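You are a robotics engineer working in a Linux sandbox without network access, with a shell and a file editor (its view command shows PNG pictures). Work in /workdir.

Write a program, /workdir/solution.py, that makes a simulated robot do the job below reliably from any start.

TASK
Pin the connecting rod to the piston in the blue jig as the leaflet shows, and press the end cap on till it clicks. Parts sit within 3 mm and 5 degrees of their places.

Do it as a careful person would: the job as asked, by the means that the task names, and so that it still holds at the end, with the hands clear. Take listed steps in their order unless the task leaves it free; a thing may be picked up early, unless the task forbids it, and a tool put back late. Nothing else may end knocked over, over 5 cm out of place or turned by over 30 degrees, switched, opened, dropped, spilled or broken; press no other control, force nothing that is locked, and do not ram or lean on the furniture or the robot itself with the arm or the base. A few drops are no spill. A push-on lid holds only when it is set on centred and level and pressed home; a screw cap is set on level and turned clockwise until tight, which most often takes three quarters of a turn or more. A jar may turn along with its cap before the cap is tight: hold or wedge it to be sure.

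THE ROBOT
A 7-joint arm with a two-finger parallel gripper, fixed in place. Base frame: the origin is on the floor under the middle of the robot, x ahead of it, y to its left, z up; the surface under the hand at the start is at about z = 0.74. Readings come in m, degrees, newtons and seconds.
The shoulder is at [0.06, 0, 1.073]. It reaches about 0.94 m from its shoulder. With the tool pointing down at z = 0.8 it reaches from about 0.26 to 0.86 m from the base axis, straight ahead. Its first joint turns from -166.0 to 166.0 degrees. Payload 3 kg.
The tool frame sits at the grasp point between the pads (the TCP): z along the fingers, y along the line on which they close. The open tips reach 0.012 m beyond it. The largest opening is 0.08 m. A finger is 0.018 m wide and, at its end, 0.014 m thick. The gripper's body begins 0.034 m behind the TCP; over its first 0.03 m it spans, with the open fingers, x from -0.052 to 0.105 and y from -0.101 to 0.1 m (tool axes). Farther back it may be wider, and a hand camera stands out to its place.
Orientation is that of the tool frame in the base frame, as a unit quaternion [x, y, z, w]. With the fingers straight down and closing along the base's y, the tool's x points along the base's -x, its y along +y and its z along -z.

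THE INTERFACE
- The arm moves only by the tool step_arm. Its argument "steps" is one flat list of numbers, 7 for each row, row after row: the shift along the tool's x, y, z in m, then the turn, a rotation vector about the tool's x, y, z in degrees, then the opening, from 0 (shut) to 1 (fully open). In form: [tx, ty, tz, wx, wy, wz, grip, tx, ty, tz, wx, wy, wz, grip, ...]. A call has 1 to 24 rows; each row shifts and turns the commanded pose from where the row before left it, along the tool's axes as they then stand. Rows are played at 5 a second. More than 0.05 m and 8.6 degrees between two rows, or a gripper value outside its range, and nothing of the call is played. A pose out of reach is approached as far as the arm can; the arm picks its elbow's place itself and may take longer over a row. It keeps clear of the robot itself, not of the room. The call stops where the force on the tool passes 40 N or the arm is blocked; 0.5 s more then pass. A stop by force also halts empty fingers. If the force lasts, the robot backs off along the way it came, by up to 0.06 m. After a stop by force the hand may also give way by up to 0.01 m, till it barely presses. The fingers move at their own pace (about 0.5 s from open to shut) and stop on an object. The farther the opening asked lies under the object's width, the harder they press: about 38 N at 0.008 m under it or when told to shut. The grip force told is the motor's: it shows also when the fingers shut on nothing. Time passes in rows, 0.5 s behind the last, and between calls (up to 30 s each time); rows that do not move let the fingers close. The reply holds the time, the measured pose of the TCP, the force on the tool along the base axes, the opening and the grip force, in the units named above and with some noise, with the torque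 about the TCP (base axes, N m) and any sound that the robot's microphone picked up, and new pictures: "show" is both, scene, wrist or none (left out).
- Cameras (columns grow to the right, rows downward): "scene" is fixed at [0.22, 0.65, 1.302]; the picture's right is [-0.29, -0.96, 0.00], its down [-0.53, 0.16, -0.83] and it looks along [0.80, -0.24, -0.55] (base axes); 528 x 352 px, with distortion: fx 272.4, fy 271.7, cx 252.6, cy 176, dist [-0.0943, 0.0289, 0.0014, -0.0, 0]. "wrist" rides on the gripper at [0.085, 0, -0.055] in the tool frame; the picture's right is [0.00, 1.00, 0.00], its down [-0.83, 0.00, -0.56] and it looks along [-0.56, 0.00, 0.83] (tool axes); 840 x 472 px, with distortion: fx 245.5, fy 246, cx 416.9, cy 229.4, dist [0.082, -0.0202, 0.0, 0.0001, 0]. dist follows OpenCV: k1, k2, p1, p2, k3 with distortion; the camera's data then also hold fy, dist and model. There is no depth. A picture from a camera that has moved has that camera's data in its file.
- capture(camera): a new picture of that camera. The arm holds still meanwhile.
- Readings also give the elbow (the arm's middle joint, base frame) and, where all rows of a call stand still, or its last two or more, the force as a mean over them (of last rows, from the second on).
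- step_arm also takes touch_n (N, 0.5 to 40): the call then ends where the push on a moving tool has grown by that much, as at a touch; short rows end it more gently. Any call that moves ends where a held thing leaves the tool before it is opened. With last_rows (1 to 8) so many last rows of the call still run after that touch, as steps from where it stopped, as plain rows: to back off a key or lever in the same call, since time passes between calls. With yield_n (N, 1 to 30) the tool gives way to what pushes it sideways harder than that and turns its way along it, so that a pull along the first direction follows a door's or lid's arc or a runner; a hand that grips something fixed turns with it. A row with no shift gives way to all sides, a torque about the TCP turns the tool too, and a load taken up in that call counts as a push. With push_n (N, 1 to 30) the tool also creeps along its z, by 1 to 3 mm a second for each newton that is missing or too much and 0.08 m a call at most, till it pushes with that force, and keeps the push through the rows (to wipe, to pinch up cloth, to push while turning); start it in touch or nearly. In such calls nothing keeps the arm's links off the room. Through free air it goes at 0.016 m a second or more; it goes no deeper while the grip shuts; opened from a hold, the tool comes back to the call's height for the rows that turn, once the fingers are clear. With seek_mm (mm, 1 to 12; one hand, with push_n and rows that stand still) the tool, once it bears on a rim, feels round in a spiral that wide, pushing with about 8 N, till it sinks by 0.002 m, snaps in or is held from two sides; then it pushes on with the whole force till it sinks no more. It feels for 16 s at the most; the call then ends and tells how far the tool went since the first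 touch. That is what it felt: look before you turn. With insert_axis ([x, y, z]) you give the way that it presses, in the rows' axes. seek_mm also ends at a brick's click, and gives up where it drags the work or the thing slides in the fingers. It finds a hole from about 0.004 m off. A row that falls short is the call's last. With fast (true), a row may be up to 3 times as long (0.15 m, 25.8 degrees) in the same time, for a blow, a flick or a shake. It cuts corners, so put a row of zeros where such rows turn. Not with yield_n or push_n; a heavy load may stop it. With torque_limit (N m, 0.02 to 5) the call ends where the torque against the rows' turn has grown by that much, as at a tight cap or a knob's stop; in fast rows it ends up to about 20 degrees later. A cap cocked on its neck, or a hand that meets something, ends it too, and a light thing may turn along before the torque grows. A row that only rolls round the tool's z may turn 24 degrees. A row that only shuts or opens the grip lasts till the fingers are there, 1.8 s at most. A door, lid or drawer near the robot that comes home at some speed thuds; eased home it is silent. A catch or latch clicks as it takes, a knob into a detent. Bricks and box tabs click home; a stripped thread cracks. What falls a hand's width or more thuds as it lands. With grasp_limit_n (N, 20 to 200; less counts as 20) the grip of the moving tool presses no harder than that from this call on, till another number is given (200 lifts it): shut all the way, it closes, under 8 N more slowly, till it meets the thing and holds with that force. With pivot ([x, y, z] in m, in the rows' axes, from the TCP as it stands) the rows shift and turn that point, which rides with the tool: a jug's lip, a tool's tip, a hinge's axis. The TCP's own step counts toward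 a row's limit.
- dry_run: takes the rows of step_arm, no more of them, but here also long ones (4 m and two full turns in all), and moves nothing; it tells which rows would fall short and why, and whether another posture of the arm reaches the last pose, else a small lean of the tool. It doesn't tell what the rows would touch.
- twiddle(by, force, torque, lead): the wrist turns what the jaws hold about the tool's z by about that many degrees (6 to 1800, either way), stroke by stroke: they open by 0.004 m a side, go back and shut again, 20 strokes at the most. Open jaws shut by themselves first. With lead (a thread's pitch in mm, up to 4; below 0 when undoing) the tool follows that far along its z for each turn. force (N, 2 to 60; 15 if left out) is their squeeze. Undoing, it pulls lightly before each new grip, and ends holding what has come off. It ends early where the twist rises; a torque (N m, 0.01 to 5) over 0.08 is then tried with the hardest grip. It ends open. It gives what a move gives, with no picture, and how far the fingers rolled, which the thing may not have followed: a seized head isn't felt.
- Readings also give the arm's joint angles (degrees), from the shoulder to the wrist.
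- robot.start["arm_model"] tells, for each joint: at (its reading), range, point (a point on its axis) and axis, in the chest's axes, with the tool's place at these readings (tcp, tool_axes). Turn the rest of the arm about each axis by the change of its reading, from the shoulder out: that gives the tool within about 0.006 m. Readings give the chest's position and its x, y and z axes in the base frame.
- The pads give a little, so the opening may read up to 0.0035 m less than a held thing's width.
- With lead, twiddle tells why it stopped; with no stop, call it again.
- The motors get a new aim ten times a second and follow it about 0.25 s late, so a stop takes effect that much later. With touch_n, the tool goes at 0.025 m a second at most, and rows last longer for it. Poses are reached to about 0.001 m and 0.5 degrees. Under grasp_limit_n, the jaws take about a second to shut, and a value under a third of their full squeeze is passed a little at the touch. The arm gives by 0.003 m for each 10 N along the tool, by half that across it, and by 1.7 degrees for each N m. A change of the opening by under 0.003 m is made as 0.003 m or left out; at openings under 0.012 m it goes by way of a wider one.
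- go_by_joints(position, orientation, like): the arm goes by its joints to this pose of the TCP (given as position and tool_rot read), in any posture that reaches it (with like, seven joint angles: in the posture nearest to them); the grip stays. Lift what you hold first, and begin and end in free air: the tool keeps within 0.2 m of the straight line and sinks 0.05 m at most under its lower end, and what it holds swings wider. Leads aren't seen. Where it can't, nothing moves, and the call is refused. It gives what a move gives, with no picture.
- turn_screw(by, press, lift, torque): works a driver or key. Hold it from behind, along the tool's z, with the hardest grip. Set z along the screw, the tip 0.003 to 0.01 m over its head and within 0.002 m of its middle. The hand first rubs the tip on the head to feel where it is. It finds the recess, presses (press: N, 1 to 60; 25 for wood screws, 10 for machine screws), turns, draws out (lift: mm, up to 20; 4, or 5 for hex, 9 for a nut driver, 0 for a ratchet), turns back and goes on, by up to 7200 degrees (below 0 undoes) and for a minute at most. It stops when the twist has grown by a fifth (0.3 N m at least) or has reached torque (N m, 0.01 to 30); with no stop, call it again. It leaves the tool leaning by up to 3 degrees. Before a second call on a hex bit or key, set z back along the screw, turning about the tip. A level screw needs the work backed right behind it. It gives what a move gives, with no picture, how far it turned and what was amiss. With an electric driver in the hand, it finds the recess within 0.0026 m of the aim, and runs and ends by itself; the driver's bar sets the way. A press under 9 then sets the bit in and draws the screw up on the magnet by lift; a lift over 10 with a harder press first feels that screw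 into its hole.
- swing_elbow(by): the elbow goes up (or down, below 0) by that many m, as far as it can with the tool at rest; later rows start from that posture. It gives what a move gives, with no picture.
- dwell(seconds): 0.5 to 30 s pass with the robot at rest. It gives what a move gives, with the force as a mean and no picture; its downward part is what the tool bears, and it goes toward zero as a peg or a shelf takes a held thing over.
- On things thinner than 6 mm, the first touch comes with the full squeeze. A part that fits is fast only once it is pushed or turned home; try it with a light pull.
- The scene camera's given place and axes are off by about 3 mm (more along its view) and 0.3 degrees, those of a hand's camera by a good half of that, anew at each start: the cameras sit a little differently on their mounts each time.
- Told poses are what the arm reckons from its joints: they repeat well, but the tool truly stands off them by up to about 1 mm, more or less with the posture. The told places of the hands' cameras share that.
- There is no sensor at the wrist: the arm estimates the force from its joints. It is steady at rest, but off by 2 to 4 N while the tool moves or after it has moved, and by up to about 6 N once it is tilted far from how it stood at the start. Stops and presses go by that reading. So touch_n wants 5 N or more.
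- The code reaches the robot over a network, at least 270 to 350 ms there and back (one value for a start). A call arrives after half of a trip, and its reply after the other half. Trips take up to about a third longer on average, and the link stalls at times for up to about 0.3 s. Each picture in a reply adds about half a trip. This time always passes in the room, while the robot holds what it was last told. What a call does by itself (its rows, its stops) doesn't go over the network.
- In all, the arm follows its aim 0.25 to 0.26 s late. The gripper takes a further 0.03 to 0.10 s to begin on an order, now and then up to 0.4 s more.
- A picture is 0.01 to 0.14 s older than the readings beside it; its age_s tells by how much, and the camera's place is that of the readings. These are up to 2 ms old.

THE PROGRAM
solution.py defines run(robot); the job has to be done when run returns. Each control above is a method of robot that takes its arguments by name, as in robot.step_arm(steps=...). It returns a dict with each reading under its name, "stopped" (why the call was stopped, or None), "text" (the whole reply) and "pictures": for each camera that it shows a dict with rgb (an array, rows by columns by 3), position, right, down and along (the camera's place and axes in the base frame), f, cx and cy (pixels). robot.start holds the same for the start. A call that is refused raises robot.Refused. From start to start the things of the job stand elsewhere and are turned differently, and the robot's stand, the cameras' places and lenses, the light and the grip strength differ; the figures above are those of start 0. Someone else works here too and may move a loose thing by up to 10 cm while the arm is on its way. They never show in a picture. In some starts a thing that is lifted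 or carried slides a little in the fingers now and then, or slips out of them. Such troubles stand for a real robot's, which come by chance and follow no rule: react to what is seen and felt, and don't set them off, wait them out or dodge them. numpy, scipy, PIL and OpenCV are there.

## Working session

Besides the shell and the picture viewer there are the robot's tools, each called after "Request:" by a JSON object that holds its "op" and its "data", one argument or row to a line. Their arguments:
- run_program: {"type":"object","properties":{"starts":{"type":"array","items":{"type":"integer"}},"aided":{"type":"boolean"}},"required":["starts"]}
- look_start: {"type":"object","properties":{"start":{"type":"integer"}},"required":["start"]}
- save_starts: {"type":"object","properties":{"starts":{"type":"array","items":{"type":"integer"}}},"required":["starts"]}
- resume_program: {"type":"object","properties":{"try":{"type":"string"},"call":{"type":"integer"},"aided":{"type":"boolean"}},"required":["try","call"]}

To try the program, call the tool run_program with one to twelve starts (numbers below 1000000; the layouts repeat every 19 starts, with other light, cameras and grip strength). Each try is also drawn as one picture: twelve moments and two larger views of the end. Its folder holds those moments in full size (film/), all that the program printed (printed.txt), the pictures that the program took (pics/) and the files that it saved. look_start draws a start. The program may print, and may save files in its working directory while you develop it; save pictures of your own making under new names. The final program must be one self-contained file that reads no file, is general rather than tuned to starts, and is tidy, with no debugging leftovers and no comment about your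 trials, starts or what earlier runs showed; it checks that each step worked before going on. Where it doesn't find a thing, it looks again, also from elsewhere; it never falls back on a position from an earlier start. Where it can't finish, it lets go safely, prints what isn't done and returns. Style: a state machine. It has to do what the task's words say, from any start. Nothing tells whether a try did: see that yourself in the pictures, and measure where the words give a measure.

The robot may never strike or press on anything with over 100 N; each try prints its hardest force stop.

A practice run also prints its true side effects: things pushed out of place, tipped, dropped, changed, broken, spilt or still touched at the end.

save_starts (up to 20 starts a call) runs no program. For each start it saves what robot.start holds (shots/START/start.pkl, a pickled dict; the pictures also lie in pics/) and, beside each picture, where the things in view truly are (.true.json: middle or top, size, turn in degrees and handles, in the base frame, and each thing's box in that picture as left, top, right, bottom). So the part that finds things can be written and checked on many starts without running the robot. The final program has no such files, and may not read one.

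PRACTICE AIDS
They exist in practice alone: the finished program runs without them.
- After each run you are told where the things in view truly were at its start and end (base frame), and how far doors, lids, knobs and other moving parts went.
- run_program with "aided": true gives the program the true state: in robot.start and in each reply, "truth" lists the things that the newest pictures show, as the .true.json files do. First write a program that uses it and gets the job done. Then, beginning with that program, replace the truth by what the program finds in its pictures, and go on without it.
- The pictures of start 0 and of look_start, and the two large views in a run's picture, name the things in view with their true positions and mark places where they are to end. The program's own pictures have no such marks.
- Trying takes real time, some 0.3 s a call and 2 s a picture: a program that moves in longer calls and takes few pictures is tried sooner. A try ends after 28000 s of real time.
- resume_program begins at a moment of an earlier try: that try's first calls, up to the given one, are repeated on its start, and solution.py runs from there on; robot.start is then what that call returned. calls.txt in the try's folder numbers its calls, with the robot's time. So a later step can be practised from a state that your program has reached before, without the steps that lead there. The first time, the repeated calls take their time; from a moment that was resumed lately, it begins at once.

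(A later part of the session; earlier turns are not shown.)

```bash
cd /workdir && ls -la . src dev runs && wc -l src/* && cat src/10_geometry.py src/20_models.py
```

```text
.:
total 64
drwxr-xr-x  8 agent agent  4096 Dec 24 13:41 .
drwxr-xr-x 22 root  root   4096 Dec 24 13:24 ..
drwxr-xr-x  2 agent agent  4096 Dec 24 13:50 dev
drwxr-xr-x  2 agent agent  4096 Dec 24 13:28 pics
drwxr-xr-x 19 agent agent  4096 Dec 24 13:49 runs
drwxr-xr-x 21 agent agent  4096 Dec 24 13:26 shots
-rw-r--r--  1 agent agent 32031 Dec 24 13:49 solution.py
drwxr-xr-x  2 agent agent  4096 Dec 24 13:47 src
drwxr-xr-x  3 agent agent  4096 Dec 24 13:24 start0

dev:
total 56
drwxr-xr-x 2 agent agent 4096 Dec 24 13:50 .
drwxr-xr-x 8 agent agent 4096 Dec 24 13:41 ..
-rw-r--r-- 1 agent agent 2739 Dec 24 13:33 ba.py
-rw-r--r-- 1 agent agent 1669 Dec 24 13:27 base.py
-rw-r--r-- 1 agent agent 4888 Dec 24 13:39 dims.py
-rw-r--r-- 1 agent agent 3831 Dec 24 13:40 dims2.py
-rw-r--r-- 1 agent agent 1515 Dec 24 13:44 dims3.py
-rw-r--r-- 1 agent agent 2079 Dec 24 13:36 fixt.py
-rw-r--r-- 1 agent agent 3462 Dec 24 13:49 gather_job.py
-rw-r--r-- 1 agent agent 1356 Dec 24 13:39 jig.pkl
-rw-r--r-- 1 agent agent 1213 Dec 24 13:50 lib.py
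-rw-r--r-- 1 agent agent 1557 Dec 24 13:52 t.py
-rw-r--r-- 1 agent agent 1899 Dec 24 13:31 util.py

runs:
total 76
drwxr-xr-x 19 agent agent 4096 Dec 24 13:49 .
drwxr-xr-x  8 agent agent 4096 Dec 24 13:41 ..
drwxr-xr-x  4 agent agent 4096 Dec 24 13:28 002_start0
drwxr-xr-x  4 agent agent 4096 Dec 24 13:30 003_start0
drwxr-xr-x  4 agent agent 4096 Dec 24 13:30 003_start4
drwxr-xr-x  4 agent agent 4096 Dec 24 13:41 004_start4
drwxr-xr-x  4 agent agent 4096 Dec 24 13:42 005_start4
drwxr-xr-x  4 agent agent 4096 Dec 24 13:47 006_start0
drwxr-xr-x  4 agent agent 4096 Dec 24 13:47 006_start1
drwxr-xr-x  4 agent agent 4096 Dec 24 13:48 007_start0
drwxr-xr-x  4 agent agent 4096 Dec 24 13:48 007_start1
drwxr-xr-x  4 agent agent 4096 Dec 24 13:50 008_start1
drwxr-xr-x  4 agent agent 4096 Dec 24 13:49 008_start10
drwxr-xr-x  4 agent agent 4096 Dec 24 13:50 008_start12
drwxr-xr-x  4 agent agent 4096 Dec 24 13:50 008_start15
drwxr-xr-x  4 agent agent 4096 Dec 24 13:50 008_start2
drwxr-xr-x  4 agent agent 4096 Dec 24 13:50 008_start6
drwxr-xr-x  4 agent agent 4096 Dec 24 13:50 008_start8
drwxr-xr-x  4 agent agent 4096 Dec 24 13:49 008_start9

src:
total 52
drwxr-xr-x 2 agent agent 4096 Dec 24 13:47 .
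drwxr-xr-x 8 agent agent 4096 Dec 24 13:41 ..
-rw-r--r-- 1 agent agent 6609 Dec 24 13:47 10_geometry.py
-rw-r--r-- 1 agent agent 3628 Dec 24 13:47 20_models.py
-rw-r--r-- 1 agent agent 9968 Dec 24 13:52 30_vision.py
-rw-r--r-- 1 agent agent 9533 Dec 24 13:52 35_find.py
-rw-r--r-- 1 agent agent 5830 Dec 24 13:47 40_motion.py
  177 src/10_geometry.py
   71 src/20_models.py
  187 src/30_vision.py
  176 src/35_find.py
  137 src/40_motion.py
  748 total
"""Pins a connecting rod to a piston in the blue jig and presses the end cap on.

The job runs as a state machine (class Job). Things are found by colour in the hand camera's
pictures and measured by fitting their edges; every move is checked against a model of the bench.
Lengths are in metres unless a name says mm. A pose is a 4 x 4 matrix in the base frame.
"""
import functools
import itertools

import cv2
import numpy as np
from scipy.spatial import ConvexHull
from scipy.spatial.transform import Rotation

MM = 1e-3
X, Y, Z = np.eye(3)


# ---------------------------------------------------------------- geometry

def pose(position=(0, 0, 0), rotation=None):
    result = np.eye(4)
    result[:3, 3] = position
    if rotation is not None:
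        result[:3, :3] = rotation
    return result


def turn(axis, degrees):
    return pose(rotation=cv2.Rodrigues(np.radians(degrees) * np.asarray(axis, float))[0])


def shift_mm(x=0.0, y=0.0, z=0.0):
    return pose(np.array([x, y, z]) * MM)


def twist(vector):
    """The pose for three shifts and a rotation vector."""
    return pose(vector[:3], cv2.Rodrigues(np.asarray(vector[3:], float))[0])


def inverse(frame):
    return pose(-frame[:3, :3].T @ frame[:3, 3], frame[:3, :3].T)


def apply(frame, points):
    return np.asarray(points) @ frame[:3, :3].T + frame[:3, 3]


def moved(frame, shift):
    return pose(frame[:3, 3] + shift, frame[:3, :3])


def unit(vectors):
    return vectors / np.maximum(np.linalg.norm(vectors, axis=-1, keepdims=True), 1e-12)


def heading(vector):
    return np.degrees(np.arctan2(vector[1], vector[0]))


def wrap(degrees, middle=0.0):
    return (degrees - middle + 180.0) % 360.0 - 180.0 + middle


def angle_between(a, b):
    return np.degrees(np.arccos(np.clip(unit(a) @ unit(b), -1, 1)))


def rotation_vector(frame):
    return Rotation.from_matrix(frame[:3, :3]).as_rotvec()


def swing(source, target):
    """The shortest turn that takes one direction to another."""
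    return turn(unit(np.cross(source, target)), angle_between(source, target))


def gap(a, b):
    return float(np.linalg.norm(a[:3, 3] - b[:3, 3]))


class Shape:
    """A rigid thing as convex pieces, with points along the edges that a picture can show."""

    def __init__(self, pieces_mm, rings_mm=(), spacing_mm=3.0):
        self.hulls = [ConvexHull(np.asarray(piece, float) * MM) for piece in pieces_mm]
        self.planes = [np.unique(hull.equations.round(7), axis=0) for hull in self.hulls]
        self.corners = [hull.points[hull.vertices] for hull in self.hulls]
        self.vertices = np.vstack(self.corners)
        rows = [row for hull in self.hulls for row in self._hull_edges(hull, spacing_mm * MM)]
        rows += [row for ring in rings_mm for row in self._ring_edges(*ring, spacing_mm)]
        rows = np.array(rows)
        rows = rows[self.distance(rows[:, :3]) > -0.4 * MM]
        self.points, self.tangents, self.normals_a, self.normals_b = np.split(rows[:, :12], 4, axis=1)
        self.sharp, self.lengths = rows[:, 12] > 0, rows[:, 13]
        self.low, self.high = self.vertices.min(axis=0), self.vertices.max(axis=0)
        probes = np.vstack([self.vertices, self.points])
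        self.probes = probes[np.unique((probes / (2.5 * MM)).round(), axis=0, return_index=True)[1]]

    @staticmethod
    def _hull_edges(hull, spacing):
        for face, neighbours in enumerate(hull.neighbors):
            for opposite, other in enumerate(neighbours):
                a, b = hull.equations[face, :3], hull.equations[other, :3]
                if other < face or a @ b > 0.9999:
                    continue
                start, end = hull.points[np.delete(hull.simplices[face], opposite)]
                length = np.linalg.norm(end - start)
                count = max(1, round(length / spacing))
                for part in (np.arange(count) + 0.5) / count:
                    yield np.r_[start + part * (end - start), unit(end - start), a, b, a @ b < 0.9, length / count]

    @staticmethod
    def _ring_edges(centre, radius, normal, spacing):
        u = np.roll(np.abs(normal), 1)
        v = np.cross(normal, u)
        count = max(24, round(2 * np.pi * radius / spacing))
        for angle in np.arange(count) * 2 * np.pi / count:
            point = np.add(centre, radius * (np.cos(angle) * u + np.sin(angle) * v))
            tangent = np.cos(angle) * v - np.sin(angle) * u
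            yield np.r_[point * MM, tangent, normal, normal, 1, 2 * np.pi * radius * MM / count]

    def distance(self, points):
        """Signed distance of points to the shape; never too large outside it."""
        return np.min([(points @ planes[:, :3].T + planes[:, 3]).max(axis=1) for planes in self.planes], axis=0)

    def nearest(self, points, far=0.03):
        points = points[np.all((points > self.low - far) & (points < self.high + far), axis=1)]
        return min(far, self.distance(points).min()) if len(points) else far

    def hides(self, points, eye, grow=-0.25 * MM):
        """Which points the shape hides from the eye, all in the shape's frame."""
        hidden = np.zeros(len(points), bool)
        for planes in self.planes:
            here = points @ planes[:, :3].T + planes[:, 3] - grow
            there = planes[:, :3] @ eye + planes[:, 3] - grow
            with np.errstate(divide='ignore', invalid='ignore'):
                crossing = here / (here - there)
            enters = np.where(here > 0, np.where(there > 0, np.inf, crossing), 0).max(axis=1)
            leaves = np.where((here <= 0) & (there > 0), crossing, 1).min(axis=1)
            hidden |= enters < leaves
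        return hidden

    def facing(self, eye):
        """Which edge points show as a crease or an outline from the eye."""
        sight = eye - self.points
        a, b = (sight * self.normals_a).sum(axis=-1) > 0, (sight * self.normals_b).sum(axis=-1) > 0
        return np.where(self.sharp, a | b, a ^ b)


def box(xs, ys, zs):
    return list(itertools.product(xs, ys, zs))


def prism_y(profile_xz, ys):
    return [(x, y, z) for x, z in profile_xz for y in ys]


def prism_x(profile_yz, xs):
    return [(x, y, z) for y, z in profile_yz for x in xs]


def circle(radius, sides=48):
    angles = np.arange(sides) * 2 * np.pi / sides
    return radius * np.c_[np.cos(angles), np.sin(angles)]


def turned(profile_rz, x=0.0, y=0.0, sides=48):
    """A body of revolution about an upright axis."""
    return [(x + u, y + v, z) for radius, z in profile_rz for u, v in circle(radius, sides)]


def mirrored(*pieces):
    return [np.array(piece) * (1, side, 1) for piece in pieces for side in (1, -1)]


# ---------------------------------------------------------------- the things, in mm

def cradle(x):
    """The cream blocks that take a piston whose bore stands at x."""
    pieces = [box((-21, 12.4), (-13, 13), (12, 19)),
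              prism_y([(30.6, 12), (42.1, 12), (42.1, 37.2), (35.1, 37.2), (30.6, 31.2)], (-18, 18))]
    pieces += mirrored(prism_x([(14, 12), (31, 12), (31, 26.5), (25, 26.5), (14, 15.2)], (-21, 29.1)))
    return [np.add(piece, (x, 0, 0)) for piece in pieces]


def screws(x, y, z, radius=5):
    return [((sx * x, sy * y, z), radius, Z) for sx in (1, -1) for sy in (1, -1)]


def piston_shape():
    """Origin where bore and axis cross, x to the crown, z to the side without the circlip."""
    crown = np.array(turned([(27, 13.6), (27, 29), (26.2, 30)]))[:, [2, 0, 1]]
    angles = np.linspace(-1, 1, 17) * np.arcsin(21.1 / 27)
    skirt = prism_x([(side * 27 * np.cos(a), 27 * np.sin(a)) for a in angles for side in (1, -1)], (-22, 14.1))
    return Shape([crown, skirt], [((0, 0, side * 21.1), 7.3, side * Z) for side in (1, -1)])


def rod_shape():
    """Origin in the big end, x to the small end."""
    shank = box((16,), (-8.8, 8.8), (-5, 5)) + box((80,), (-5.6, 5.6), (-5, 5))
    eyes = [((x, 0, side * 8), radius, side * Z) for x, radius in ((0, 14.3), (88, 7.2)) for side in (1, -1)]
    return Shape([turned([(19.8, -8), (19.8, 8)]), turned([(11.3, -8), (11.3, 8)], 88, sides=32), shank], eyes)


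@functools.lru_cache(None)
def finger_pieces(opening_mm):
    half = opening_mm / 2
    pad = box((-9, 9), (half, half + 14), (-7, 12))
    stem = box((-9, 9), (half + 6, half + 16), (-7,)) + box((-10.5, 10.5), (half + 14, half + 27), (-36, -27))
    return mirrored(pad, stem, box((-12, 12), (half + 6, half + 27), (-36, -24)))


@functools.lru_cache(None)
def gripper_outline(opening_mm):
    """What the hand camera sees of the gripper, in the tool frame."""
    return Shape(finger_pieces(opening_mm) + [box((-52, 24), (-130, 130), (-70, -34))], spacing_mm=10)


@functools.lru_cache(None)
def gripper_shape(opening_mm):
    """Fingers, body, camera, camera stalk and wrist, in the tool frame."""
    return Shape(finger_pieces(opening_mm) + [
        box((-52, 33), (-102, 102), (-135, -34)),
        prism_y([(73, -63), (96, -47), (110, -69), (87, -86)], (-23, 23)),
        prism_y([(30, -84), (30, -102), (85, -64), (90, -82)], (-8, 8)),
        turned([(60, -290), (60, -135)], sides=12)], spacing_mm=8)


JIG = Shape([box((-117, 117), (-49.6, 49.6), (0, 12)),
             prism_y([(-102.7, 12), (26.1, 12), (26.1, 26.8), (23.1, 31.8), (-102.7, 31.8)], (-27, 27))]
            + mirrored(prism_x([(20.4, 31.8), (27, 31.8), (27, 36.9), (22.4, 36.9)], (-102.7, -32.4)),
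                       turned([(3, 31.8), (3, 37.7)], -22.6, 14.9, 24))
            + cradle(48.5), screws(106.6, 39, 12.8))
NEST = Shape([box((-50, 50), (-50, 50), (0, 12))] + cradle(-10), screws(40, 39.5, 12.8))
SOCKET = Shape([box((-29.5, 29.5), (-29.5, 29.5), (0, 4)), turned([(14, 4), (14, 16)], sides=24)],
               screws(22, 22, 4.8))
LEAFLET = Shape([prism_y([(0, 0), (134, 264), (140, 264), (190, 0)], (-211, 211))], spacing_mm=10)
PISTON = piston_shape()
ROD = rod_shape()
PIN = Shape([turned([(6, -17.75), (7, -16.75), (7, 16.75), (6, 17.75)], sides=32)],
            [((0, 0, side * 17.75), 3.7, side * Z) for side in (1, -1)], spacing_mm=2)
CAP = Shape([turned([(9.5, 0), (9.5, 4.2)], sides=32), turned([(7.2, -5), (7.2, 0)], sides=32)], spacing_mm=2)
SHAPES = {'jig': JIG, 'nest': NEST, 'socket': SOCKET, 'leaflet': LEAFLET,
          'piston': PISTON, 'rod': ROD, 'pin': PIN, 'cap': CAP}
```

```bash
cd /workdir && cat src/30_vision.py src/35_find.py
```

```text
# ---------------------------------------------------------------- pictures

GAMMA = 2.2


def ramp(values, low, high):
    return np.clip((values - low) / (high - low), 0, 1)


class View:
    """One picture, its camera and the gripper as it stood."""

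    def __init__(self, picture, tool=None, opening=0.0):
        u, _, vt = np.linalg.svd(np.c_[picture['right'], picture['down'], picture['along']])
        self.told = pose(picture['position'], u @ vt)
        self.camera = self.told
        self.tool, self.opening = tool, opening
        self.focal = np.array([picture['f'], picture.get('fy', picture['f'])])
        self.centre = np.array([picture['cx'], picture['cy']])
        self.lens = np.array(picture.get('dist', np.zeros(5)), float)
        self.rgb = np.asarray(picture['rgb'], np.float32)
        self.size = np.array(self.rgb.shape[1::-1])
        self.tones = ((self.rgb + 0.3 * np.median(self.rgb)) / 255) ** GAMMA
        self.open = np.ones(self.rgb.shape[:2], np.float32)
        if tool is not None:
            self.open *= 1 - self.cover(gripper_outline(round(opening / MM)), tool, 5)

    @property
    def eye(self):
        return self.camera[:3, 3]

    def project(self, points, camera=None):
        """Pixels of points in the base frame; those outside the lens's field go off the picture."""
        camera = self.camera if camera is None else camera
        local = (points - camera[:3, 3]) @ camera[:3, :3]
        depth = np.maximum(local[..., 2], 1e-4)
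        x, y = local[..., 0] / depth, local[..., 1] / depth
        r = x * x + y * y
        k1, k2, p1, p2, k3 = self.lens
        gain = np.where(r < 3.8, 1 + r * (k1 + r * (k2 + r * k3)), 1.0)
        bent = np.stack([x * gain + 2 * p1 * x * y + p2 * (r + 2 * x * x),
                         y * gain + p1 * (r + 2 * y * y) + 2 * p2 * x * y], axis=-1)
        return np.clip(bent * self.focal + self.centre, -3000, 3000)

    @staticmethod
    def read(image, pixels):
        flat = pixels.reshape(-1, 2).astype(np.float32)
        padded = np.pad(flat, ((0, -len(flat) % 1000), (0, 0))).reshape(-1, 1000, 2)
        values = cv2.remap(image, padded, None, cv2.INTER_LINEAR).reshape(-1, *image.shape[2:])
        return values[:len(flat)].reshape(pixels.shape[:-1] + image.shape[2:])

    def colours(self):
        """Per pixel, how far it is of each colour. The green of the bench serves as the white balance."""
        red, green, blue = np.log(cv2.GaussianBlur(self.rgb, (0, 0), 0.7) + 6).transpose(2, 0, 1)
        bench = (green - red > 0.12) & (green - blue > 0.03) & (self.open > 0)
        bench |= bench.sum() < 500
        warm, yellow, light = (tone - np.median(tone[bench]) for tone in (red - green, green - blue, green))
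        is_blue = ramp(-yellow, 0.25, 0.4) * ramp(-warm, -0.25, -0.12)
        is_brass = ramp(yellow, 0.22, 0.42) * ramp(warm, 0.2, 0.3)
        foreign = ramp(warm, 0.09, 0.19)
        return np.dstack([(1 - foreign) * ramp(yellow, -0.3, -0.18), is_blue, is_brass,
                          ramp(warm, 0.24, 0.33) * ramp(-light, -0.6, -0.3) * (1 - is_brass),
                          foreign * (1 - is_brass) * (1 - is_blue), ramp(light, 0.1, 0.5)]).astype(np.float32)

    @functools.lru_cache(16)
    def edge_maps(self, spread_px):
        """Nearness to an edge, for each of eight directions across it."""
        tones = cv2.GaussianBlur(self.tones, (0, 0), 0.8)
        level = GAMMA * cv2.GaussianBlur(tones, (0, 0), 2).mean(axis=2)
        dx, dy = (cv2.Sobel(tones, cv2.CV_32F, *order) / (8 * level[..., None]) for order in ((1, 0), (0, 1)))
        xx, xy, yy = (dx * dx).sum(axis=2), (dx * dy).sum(axis=2), (dy * dy).sum(axis=2)
        strength, direction = ramp(np.sqrt(xx + yy), 0.015, 0.06), np.arctan2(2 * xy, xx - yy)
        return np.array([cv2.GaussianBlur(np.float32(strength * ramp(np.cos(direction - k * np.pi / 4), 0.4, 0.85)),
                                          (0, 0), spread_px) for k in range(8)]) * max(1.0, 0.6 * spread_px)

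    def cover(self, shape, frame, grow_px=0):
        """The mask of a shape's outline in the picture."""
        mask = np.zeros(self.rgb.shape[:2], np.uint8)
        for hull in shape.hulls:
            corners = apply(frame, hull.points[hull.simplices])
            steps = np.linspace(0, 1, 8 if len(corners) < 40 else 1, endpoint=False)[:, None, None, None]
            points = (corners + steps * (np.roll(corners, 1, axis=1) - corners)).reshape(-1, 3)
            points = points[(points - self.eye) @ self.camera[:3, 2] > 5 * MM]
            if len(points) > 2:
                cv2.fillConvexPoly(mask, cv2.convexHull(self.project(points).round().astype(np.int32)), 1)
        return cv2.dilate(mask, np.ones((2 * grow_px + 1,) * 2, np.uint8)).astype(np.float32)


class Match:
    """The edge points of a shape that a view shows, each with the picture's edge nearest to it."""

    def __init__(self, view, shape, frame, reach_px, others=()):
        eye = apply(inverse(frame), view.eye)
        index = np.flatnonzero(shape.facing(eye))
        self.expected = shape.lengths[index].sum()
        index = index[~shape.hides(shape.points[index], eye)]
        points = apply(frame, shape.points[index])
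        pixels = view.project(points)
        keep = (view.read(view.open, pixels) > 0.99) & np.all((pixels > 5) & (pixels < view.size - 6), axis=1)
        for other, place in others:
            back = inverse(place)
            keep[keep] = ~other.hides(apply(back, points[keep]), apply(back, view.eye))
        index, points, pixels = index[keep], points[keep], pixels[keep]
        along = view.project(points + 0.1 * MM * shape.tangents[index] @ frame[:3, :3].T) - pixels
        self.view, self.points = view, shape.points[index]
        self.lengths = np.linalg.norm(along, axis=1) * shape.lengths[index] / (0.1 * MM)
        along = unit(along)
        self.normals = along[:, ::-1] * (1, -1)
        self.offsets, self.strengths = self._search(view, pixels, along, reach_px)
        self.targets = pixels + self.offsets[:, None] * self.normals

    def _search(self, view, pixels, along, reach_px):
        if not len(pixels):
            return np.zeros(0), np.zeros(0)
        step = 0.5
        offsets = np.arange(-reach_px - 3 * step, reach_px + 3.5 * step, step)
        line = pixels[:, None] + offsets[:, None] * self.normals[:, None]
        profile = sum(view.read(view.tones, line + side * along[:, None]) for side in (-1.2, 0, 1.2)) / 3
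        slope = np.linalg.norm(profile[:, 4:] + profile[:, 3:-1] - profile[:, 1:-3] - profile[:, :-4], axis=2) / 3
        slope /= GAMMA * np.linalg.norm(profile, axis=2).mean(axis=1, keepdims=True) / np.sqrt(3) + 1e-6
        before, middle, after, offsets = slope[:, :-2], slope[:, 1:-1], slope[:, 2:], offsets[3:-3]
        merit = np.minimum(middle, 0.1 + 0.2 * middle) * np.exp(-(offsets / reach_px) ** 2)
        merit *= (middle >= before) & (middle > after)
        pick = np.arange(len(pixels)), merit.argmax(axis=1)
        a, b, c = before[pick], middle[pick], after[pick]
        fine = np.clip(0.5 * (a - c) / np.minimum(a - 2 * b + c, -1e-6), -0.5, 0.5)
        return offsets[pick[1]] + step * fine, np.clip((b - 0.012) / 0.04, 0, 1) * (merit[pick] > 0)

    def errors(self, frame, camera=None):
        return ((self.view.project(apply(frame, self.points), camera) - self.targets) * self.normals).sum(axis=1)

    @property
    def weights(self):
        return self.strengths * np.minimum(self.lengths, 6.0) / 6.0


def robust_solve(errors, weights, prior, scale_px, rounds=3):
    """Gauss-Newton for the small change that makes the errors least; prior holds its usual sizes."""
    prior = np.asarray(prior, float)
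    change = np.zeros(len(prior))
    now = errors(change)
    slopes = np.array([(errors(1e-5 * axis) - now) / 1e-5 for axis in np.eye(len(prior))]).T * prior
    for _ in range(rounds):
        trust = weights / (1 + ((now + slopes @ change) / scale_px) ** 2) ** 2
        change = -np.linalg.solve(slopes.T * trust @ slopes + np.eye(len(prior)) * scale_px ** 2,
                                  slopes.T @ (trust * now))
    return change * prior


def agreement(matches):
    """The share of the visible edges that the pictures confirm."""
    confirmed = sum((m.lengths * m.strengths * np.exp(-(m.offsets / 1.0) ** 2)).sum() for m in matches)
    return confirmed / (sum(m.lengths.sum() for m in matches) + 10.0)


FREE = (0.01, 0.01, 0.01, 0.2, 0.2, 0.2)
RESTING = (0.01, 0.01, 1e-4, 1e-4, 1e-4, 0.2)


def fit(views, shape, frame, freedom=FREE, reaches=(6, 4, 3, 2, 1.5), others=()):
    """Draws a pose onto the edges in the views. Freedom is given along and about the base axes."""
    def changed(vector):
        return pose(frame[:3, 3] + vector[:3], twist(vector)[:3, :3] @ frame[:3, :3])

    for reach in reaches:
        matches = [Match(view, shape, frame, reach, others) for view in views]
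        weights = np.concatenate([m.weights for m in matches])
        frame = changed(robust_solve(lambda v: np.concatenate([m.errors(changed(v)) for m in matches]),
                                     weights, freedom, reach / 2))
    return frame, agreement([Match(view, shape, frame, 2.0, others) for view in views])


def calibrate(views, jig):
    """The jig's pose and the error of the hand camera's mounting, from views all round the jig."""
    mount = np.eye(4)
    for reach in (8, 5, 3, 2, 1.5, 1.5):
        matches = [Match(view, JIG, jig, reach) for view in views]
        change = robust_solve(
            lambda v: np.concatenate([m.errors(jig @ twist(v[:6]), m.view.camera @ twist(v[6:])) for m in matches]),
            np.concatenate([m.weights for m in matches]), FREE + (2 * MM,) * 3 + (0.004,) * 3, reach / 2)
        jig, mount = jig @ twist(change[:6]), mount @ twist(change[6:])
        for view in views:
            view.camera = view.told @ mount
    return jig, mount, agreement(matches)


# ---------------------------------------------------------------- finding things

GREEN, BLUE, BRASS, BROWN, METAL, BRIGHT = range(6)


def grid(frame, half_x, half_y, cell):
    xs, ys = np.meshgrid(np.arange(-half_x, half_x, cell), np.arange(-half_y, half_y, cell))
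    return apply(frame, np.dstack([xs, ys, np.zeros_like(xs)]))


def jig_candidates(views, bench_z):
    """Poses of blue plates with a pale middle that lie on green, the likeliest first."""
    cell = 5 * MM
    points = grid(pose((0, 0, bench_z + 12 * MM)), 1.05, 1.05, cell)
    maps = []
    for view in views:
        pixels = view.project(points)
        colours = view.read(view.colours, pixels) * view.read(view.open, pixels)[..., None]
        pale = colours[..., BRIGHT] * colours[..., METAL]
        maps.append([np.ascontiguousarray(m) for m in (colours[..., BLUE], colours[..., GREEN], pale)])
    scores, yaws = [], range(0, 180, 6)
    for yaw in yaws:
        u, v, _ = np.abs(grid(turn(Z, -yaw), 32.5 * cell, 32.5 * cell, cell) / MM).transpose(2, 0, 1)
        plate, middle, round_it = (u < 117) & (v < 50), (u < 95) & (v < 25), (u < 145) & (v < 80)
        kernels = [np.float32(k / k.sum()) for k in (plate & ~middle, round_it & ~plate, middle)]
        scores.append(sum(np.prod([cv2.filter2D(m, -1, k) for m, k in zip(trio, kernels)], axis=0) for trio in maps))
    scores = np.array(scores)
    return [pose(points[at] - 12 * MM * Z) @ turn(Z, yaws[scores[:, at[0], at[1]].argmax()])
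            for at in peaks(scores.max(axis=0), 0.08, 20, 3)]


def peaks(scores, least, apart, count):
    scores, found = scores.astype(np.float32), []
    while len(found) < count and scores.max() > least:
        row, column = np.unravel_index(scores.argmax(), scores.shape)
        found.append((row, column))
        cv2.circle(scores, (int(column), int(row)), apart, 0.0, -1)
    return found


def fit_jig(views, rough):
    starts = [rough @ shift_mm(x, y) @ turn(Z, yaw) for yaw in (0, 180) for x in (-8, 8) for y in (-6, 6)]
    return max((fit(views, JIG, start, RESTING, (14, 10, 7, 5, 3, 2)) for start in starts), key=lambda f: f[1])


def find_leaflet(views, facing):
    """The leaflet stands behind the jig: pale inside its lower edge, with bench green round it."""
    ys, slope = np.linspace(-195, 195, 14), np.array([134, 0, 264]) / 296
    inside = [d * slope + (0, y, 0) for y in ys for d in (5, 20)]
    inside += [d * slope + (0, y, 0) for y in (-205, 205, -190, 190) for d in (15, 40, 65, 90)]
    outside = [(-d, y, 0) for y in ys for d in (8, 25)]
    outside += [(-10, y, 0) for y in (-230, 230)] + [d * slope + (0, y, 0) for y in (-222, 222) for d in (5, 20, 35)]
    points = np.array(inside + outside) * MM
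    wanted = np.r_[np.zeros(len(inside)), np.ones(len(outside))]

    def best(frames):
        placed = np.array([apply(frame, points) for frame in frames])
        score = 0
        for view in views:
            pixels = view.project(placed)
            right = 1 - 2 * np.abs(view.read(view.colours, pixels)[..., GREEN] - wanted)
            score = score + np.c_[(right * view.read(view.open, pixels)).sum(1), view.read(view.open, pixels).sum(1)]
        merit = score[:, 0] / (score[:, 1] + 40)
        return frames[merit.argmax()], merit.max()

    frame, _ = best([facing @ shift_mm(x, y) @ turn(Z, yaw)
                     for x in range(80, 400, 12) for y in range(-400, 400, 20) for yaw in range(-24, 25, 4)])
    return best([frame @ shift_mm(x, y) @ turn(Z, yaw)
                 for x in range(-16, 17, 2) for y in range(-30, 31, 3) for yaw in range(-4, 5)])


def resting(shape, attitude):
    """The attitude raised so that the shape just touches the plane z = 0."""
    return moved(attitude, -apply(attitude, shape.vertices)[:, 2].min() * Z)


def rests(shape, attitudes, yaws):
    return [turn(Z, yaw) @ resting(shape, attitude) for attitude in attitudes for yaw in yaws]


UPRIGHT = np.eye(4)
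PISTON_LYING = turn(Y, -9.7)
ALL_ROUND, HALF_ROUND = range(0, 360, 12), range(0, 180, 12)
RESTS = {
    'piston': rests(PISTON, [PISTON_LYING] + [turn(X, roll) for roll in (40, 65, 90, 115, 140)], ALL_ROUND)
    + rests(PISTON, [turn(Y, 90), turn(Y, -90)], HALF_ROUND),
    'rod': rests(ROD, [UPRIGHT], range(0, 360, 5)) + rests(ROD, [turn(Y, 5.5) @ turn(X, 90)], range(0, 360, 5)),
    'pin': rests(PIN, [UPRIGHT], [0]) + rests(PIN, [turn(Y, 90)], HALF_ROUND),
    'cap': rests(CAP, [UPRIGHT, turn(Y, 180)], [0]) + rests(CAP, [turn(Y, 65)], range(0, 360, 30)),
}
COLOUR = {'piston': METAL, 'rod': BROWN, 'pin': METAL, 'cap': BRASS}
BLOBS_MM = {'piston': [(24, 26)], 'rod': [(20, 14)], 'pin': [(7, 34), (7, 10)], 'cap': [(8, 8), (8, 36)]}
JIG_FITTINGS = Shape([corners / MM for corners in JIG.corners[1:]]
                     + [turned([(6, 12), (6, 13)], x, y, 12) for x in (-106.6, 106.6) for y in (-39, 39)],
                     spacing_mm=50)


def spots(views, name, bench, area, count=4):
    """Places on the bench where the views show an unexplained blob of the part's colour and size."""
    cell, found = 2 * MM, []
    masks = []
    for view in views:
        mask = view.open.copy()
        for other, place in bench.places.items():
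            if other != name and (name != 'cap' or other in ('leaflet', 'rod')):
                mask *= 1 - view.cover(JIG_FITTINGS if other == 'jig' else SHAPES[other], place, 2)
        masks.append(mask)
    for radius, height in BLOBS_MM[name]:
        points = grid(moved(area[0], height * MM * Z), *area[1:], cell)
        colour, seen = 0, 0
        for view, mask in zip(views, masks):
            pixels = view.project(points)
            weight = view.read(mask, pixels) * np.minimum(1, (0.4 / np.linalg.norm(points - view.eye, axis=2)) ** 4)
            colour, seen = colour + weight * view.read(view.colours, pixels)[..., COLOUR[name]], seen + weight
        half = round(1.8 * radius * MM / cell)
        reach = np.linalg.norm(grid(UPRIGHT, half + 0.5, half + 0.5, 1.0)[..., :2] + 0.5, axis=2) * cell / MM / radius
        inside, around = (cv2.filter2D(colour, -1, kernel / kernel.sum())
                          / (cv2.filter2D(seen, -1, kernel / kernel.sum()) + 0.15)
                          for kernel in (reach < 1, (reach > 1.3) & (reach < 1.8)))
        scores = inside - around
        found += [(scores[at], points[at] - height * MM * Z) for at in peaks(scores, 0.12, 2 * half, count)]
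    return [point for _, point in sorted(found, key=lambda item: -item[0])[:count]]


def guesses(views, name, spot, span, count):
    """The ways of lying near a spot whose edges and colour suit the views best."""
    shape = SHAPES[name]
    step = 3 * MM if name in ('piston', 'rod') else 2 * MM
    shifts = grid(UPRIGHT, span + step / 2, span + step / 2, step).reshape(-1, 3)
    middles = [corners.mean(axis=0) for corners in shape.corners]
    inner = np.vstack([0.8 * c[::1 + len(c) // 14] + 0.2 * m for c, m in zip(shape.corners, middles)])
    ranked = []
    for rest in RESTS[name]:
        frame, edges, length, colour, seen = moved(rest, spot), 0, 0, 0, 0
        for view in views:
            eye = apply(inverse(frame), view.eye)
            index = np.flatnonzero(shape.facing(eye))[::2]
            index = index[~shape.hides(shape.points[index], eye)]
            points = apply(frame, shape.points[index])
            pixels = view.project(points)
            along = view.project(points + shape.lengths[index, None] * shape.tangents[index] @ frame[:3, :3].T) - pixels
            bins = np.round(np.arctan2(along[:, 0], -along[:, 1]) * 8 / np.pi).astype(int) % 8
            slide = (view.project(frame[:3, 3] + shifts) - view.project(frame[:3, 3]))[:, None]
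            u, v = np.clip(pixels + slide, 0, view.size - 1).round().astype(int).transpose(2, 0, 1)
            weight = np.linalg.norm(along, axis=1) * view.read(view.open, pixels + slide)
            spread = max(1, round(0.45 * step * view.focal[0] / np.linalg.norm(view.eye - spot)))
            edges = edges + (np.minimum(view.edge_maps(spread)[bins, v, u], 1) * weight).sum(axis=1)
            length = length + weight.sum(axis=1)
            pixels = view.project(apply(frame, inner)) + slide
            colour = colour + (view.read(view.colours, pixels)[..., COLOUR[name]]
                               * view.read(view.open, pixels)).sum(axis=1)
            seen = seen + view.read(view.open, pixels).sum(axis=1)
        score = edges / (length + 20) + (0.15 if name == 'pin' else 0.5) * colour / (seen + 3)
        ranked.append((score.max(), moved(frame, shifts[score.argmax()])))
    return [frame for _, frame in sorted(ranked, key=lambda item: -item[0])[:count]]


def best_views(views, point, count):
    """The nearest views that show a point."""
    def shows(view):
        around = point + 0.012 * np.array([X, -X, Y, -Y, Z, -Z])
        return view.read(view.open, view.project(around)).mean() > 0.6

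    return sorted(filter(shows, views), key=lambda view: np.linalg.norm(view.eye - point))[:count]


def recognise(views, name, spot, span, others):
    """The pose of a part near a spot on the bench, and how well its edges agree with the views."""
    views = best_views(views, spot + 0.02 * Z, 3)
    if not views:
        return None, 0.0
    freedom = FREE if name in ('piston', 'rod') else (0.01, 0.01, 0.002, 0.02, 0.02, 0.2)
    return max((fit(views, SHAPES[name], frame, freedom, (5, 4, 3, 2, 2, 1.5), others)
                for frame in guesses(views, name, spot, span, 8 if name == 'piston' else 4)), key=lambda f: f[1])
```

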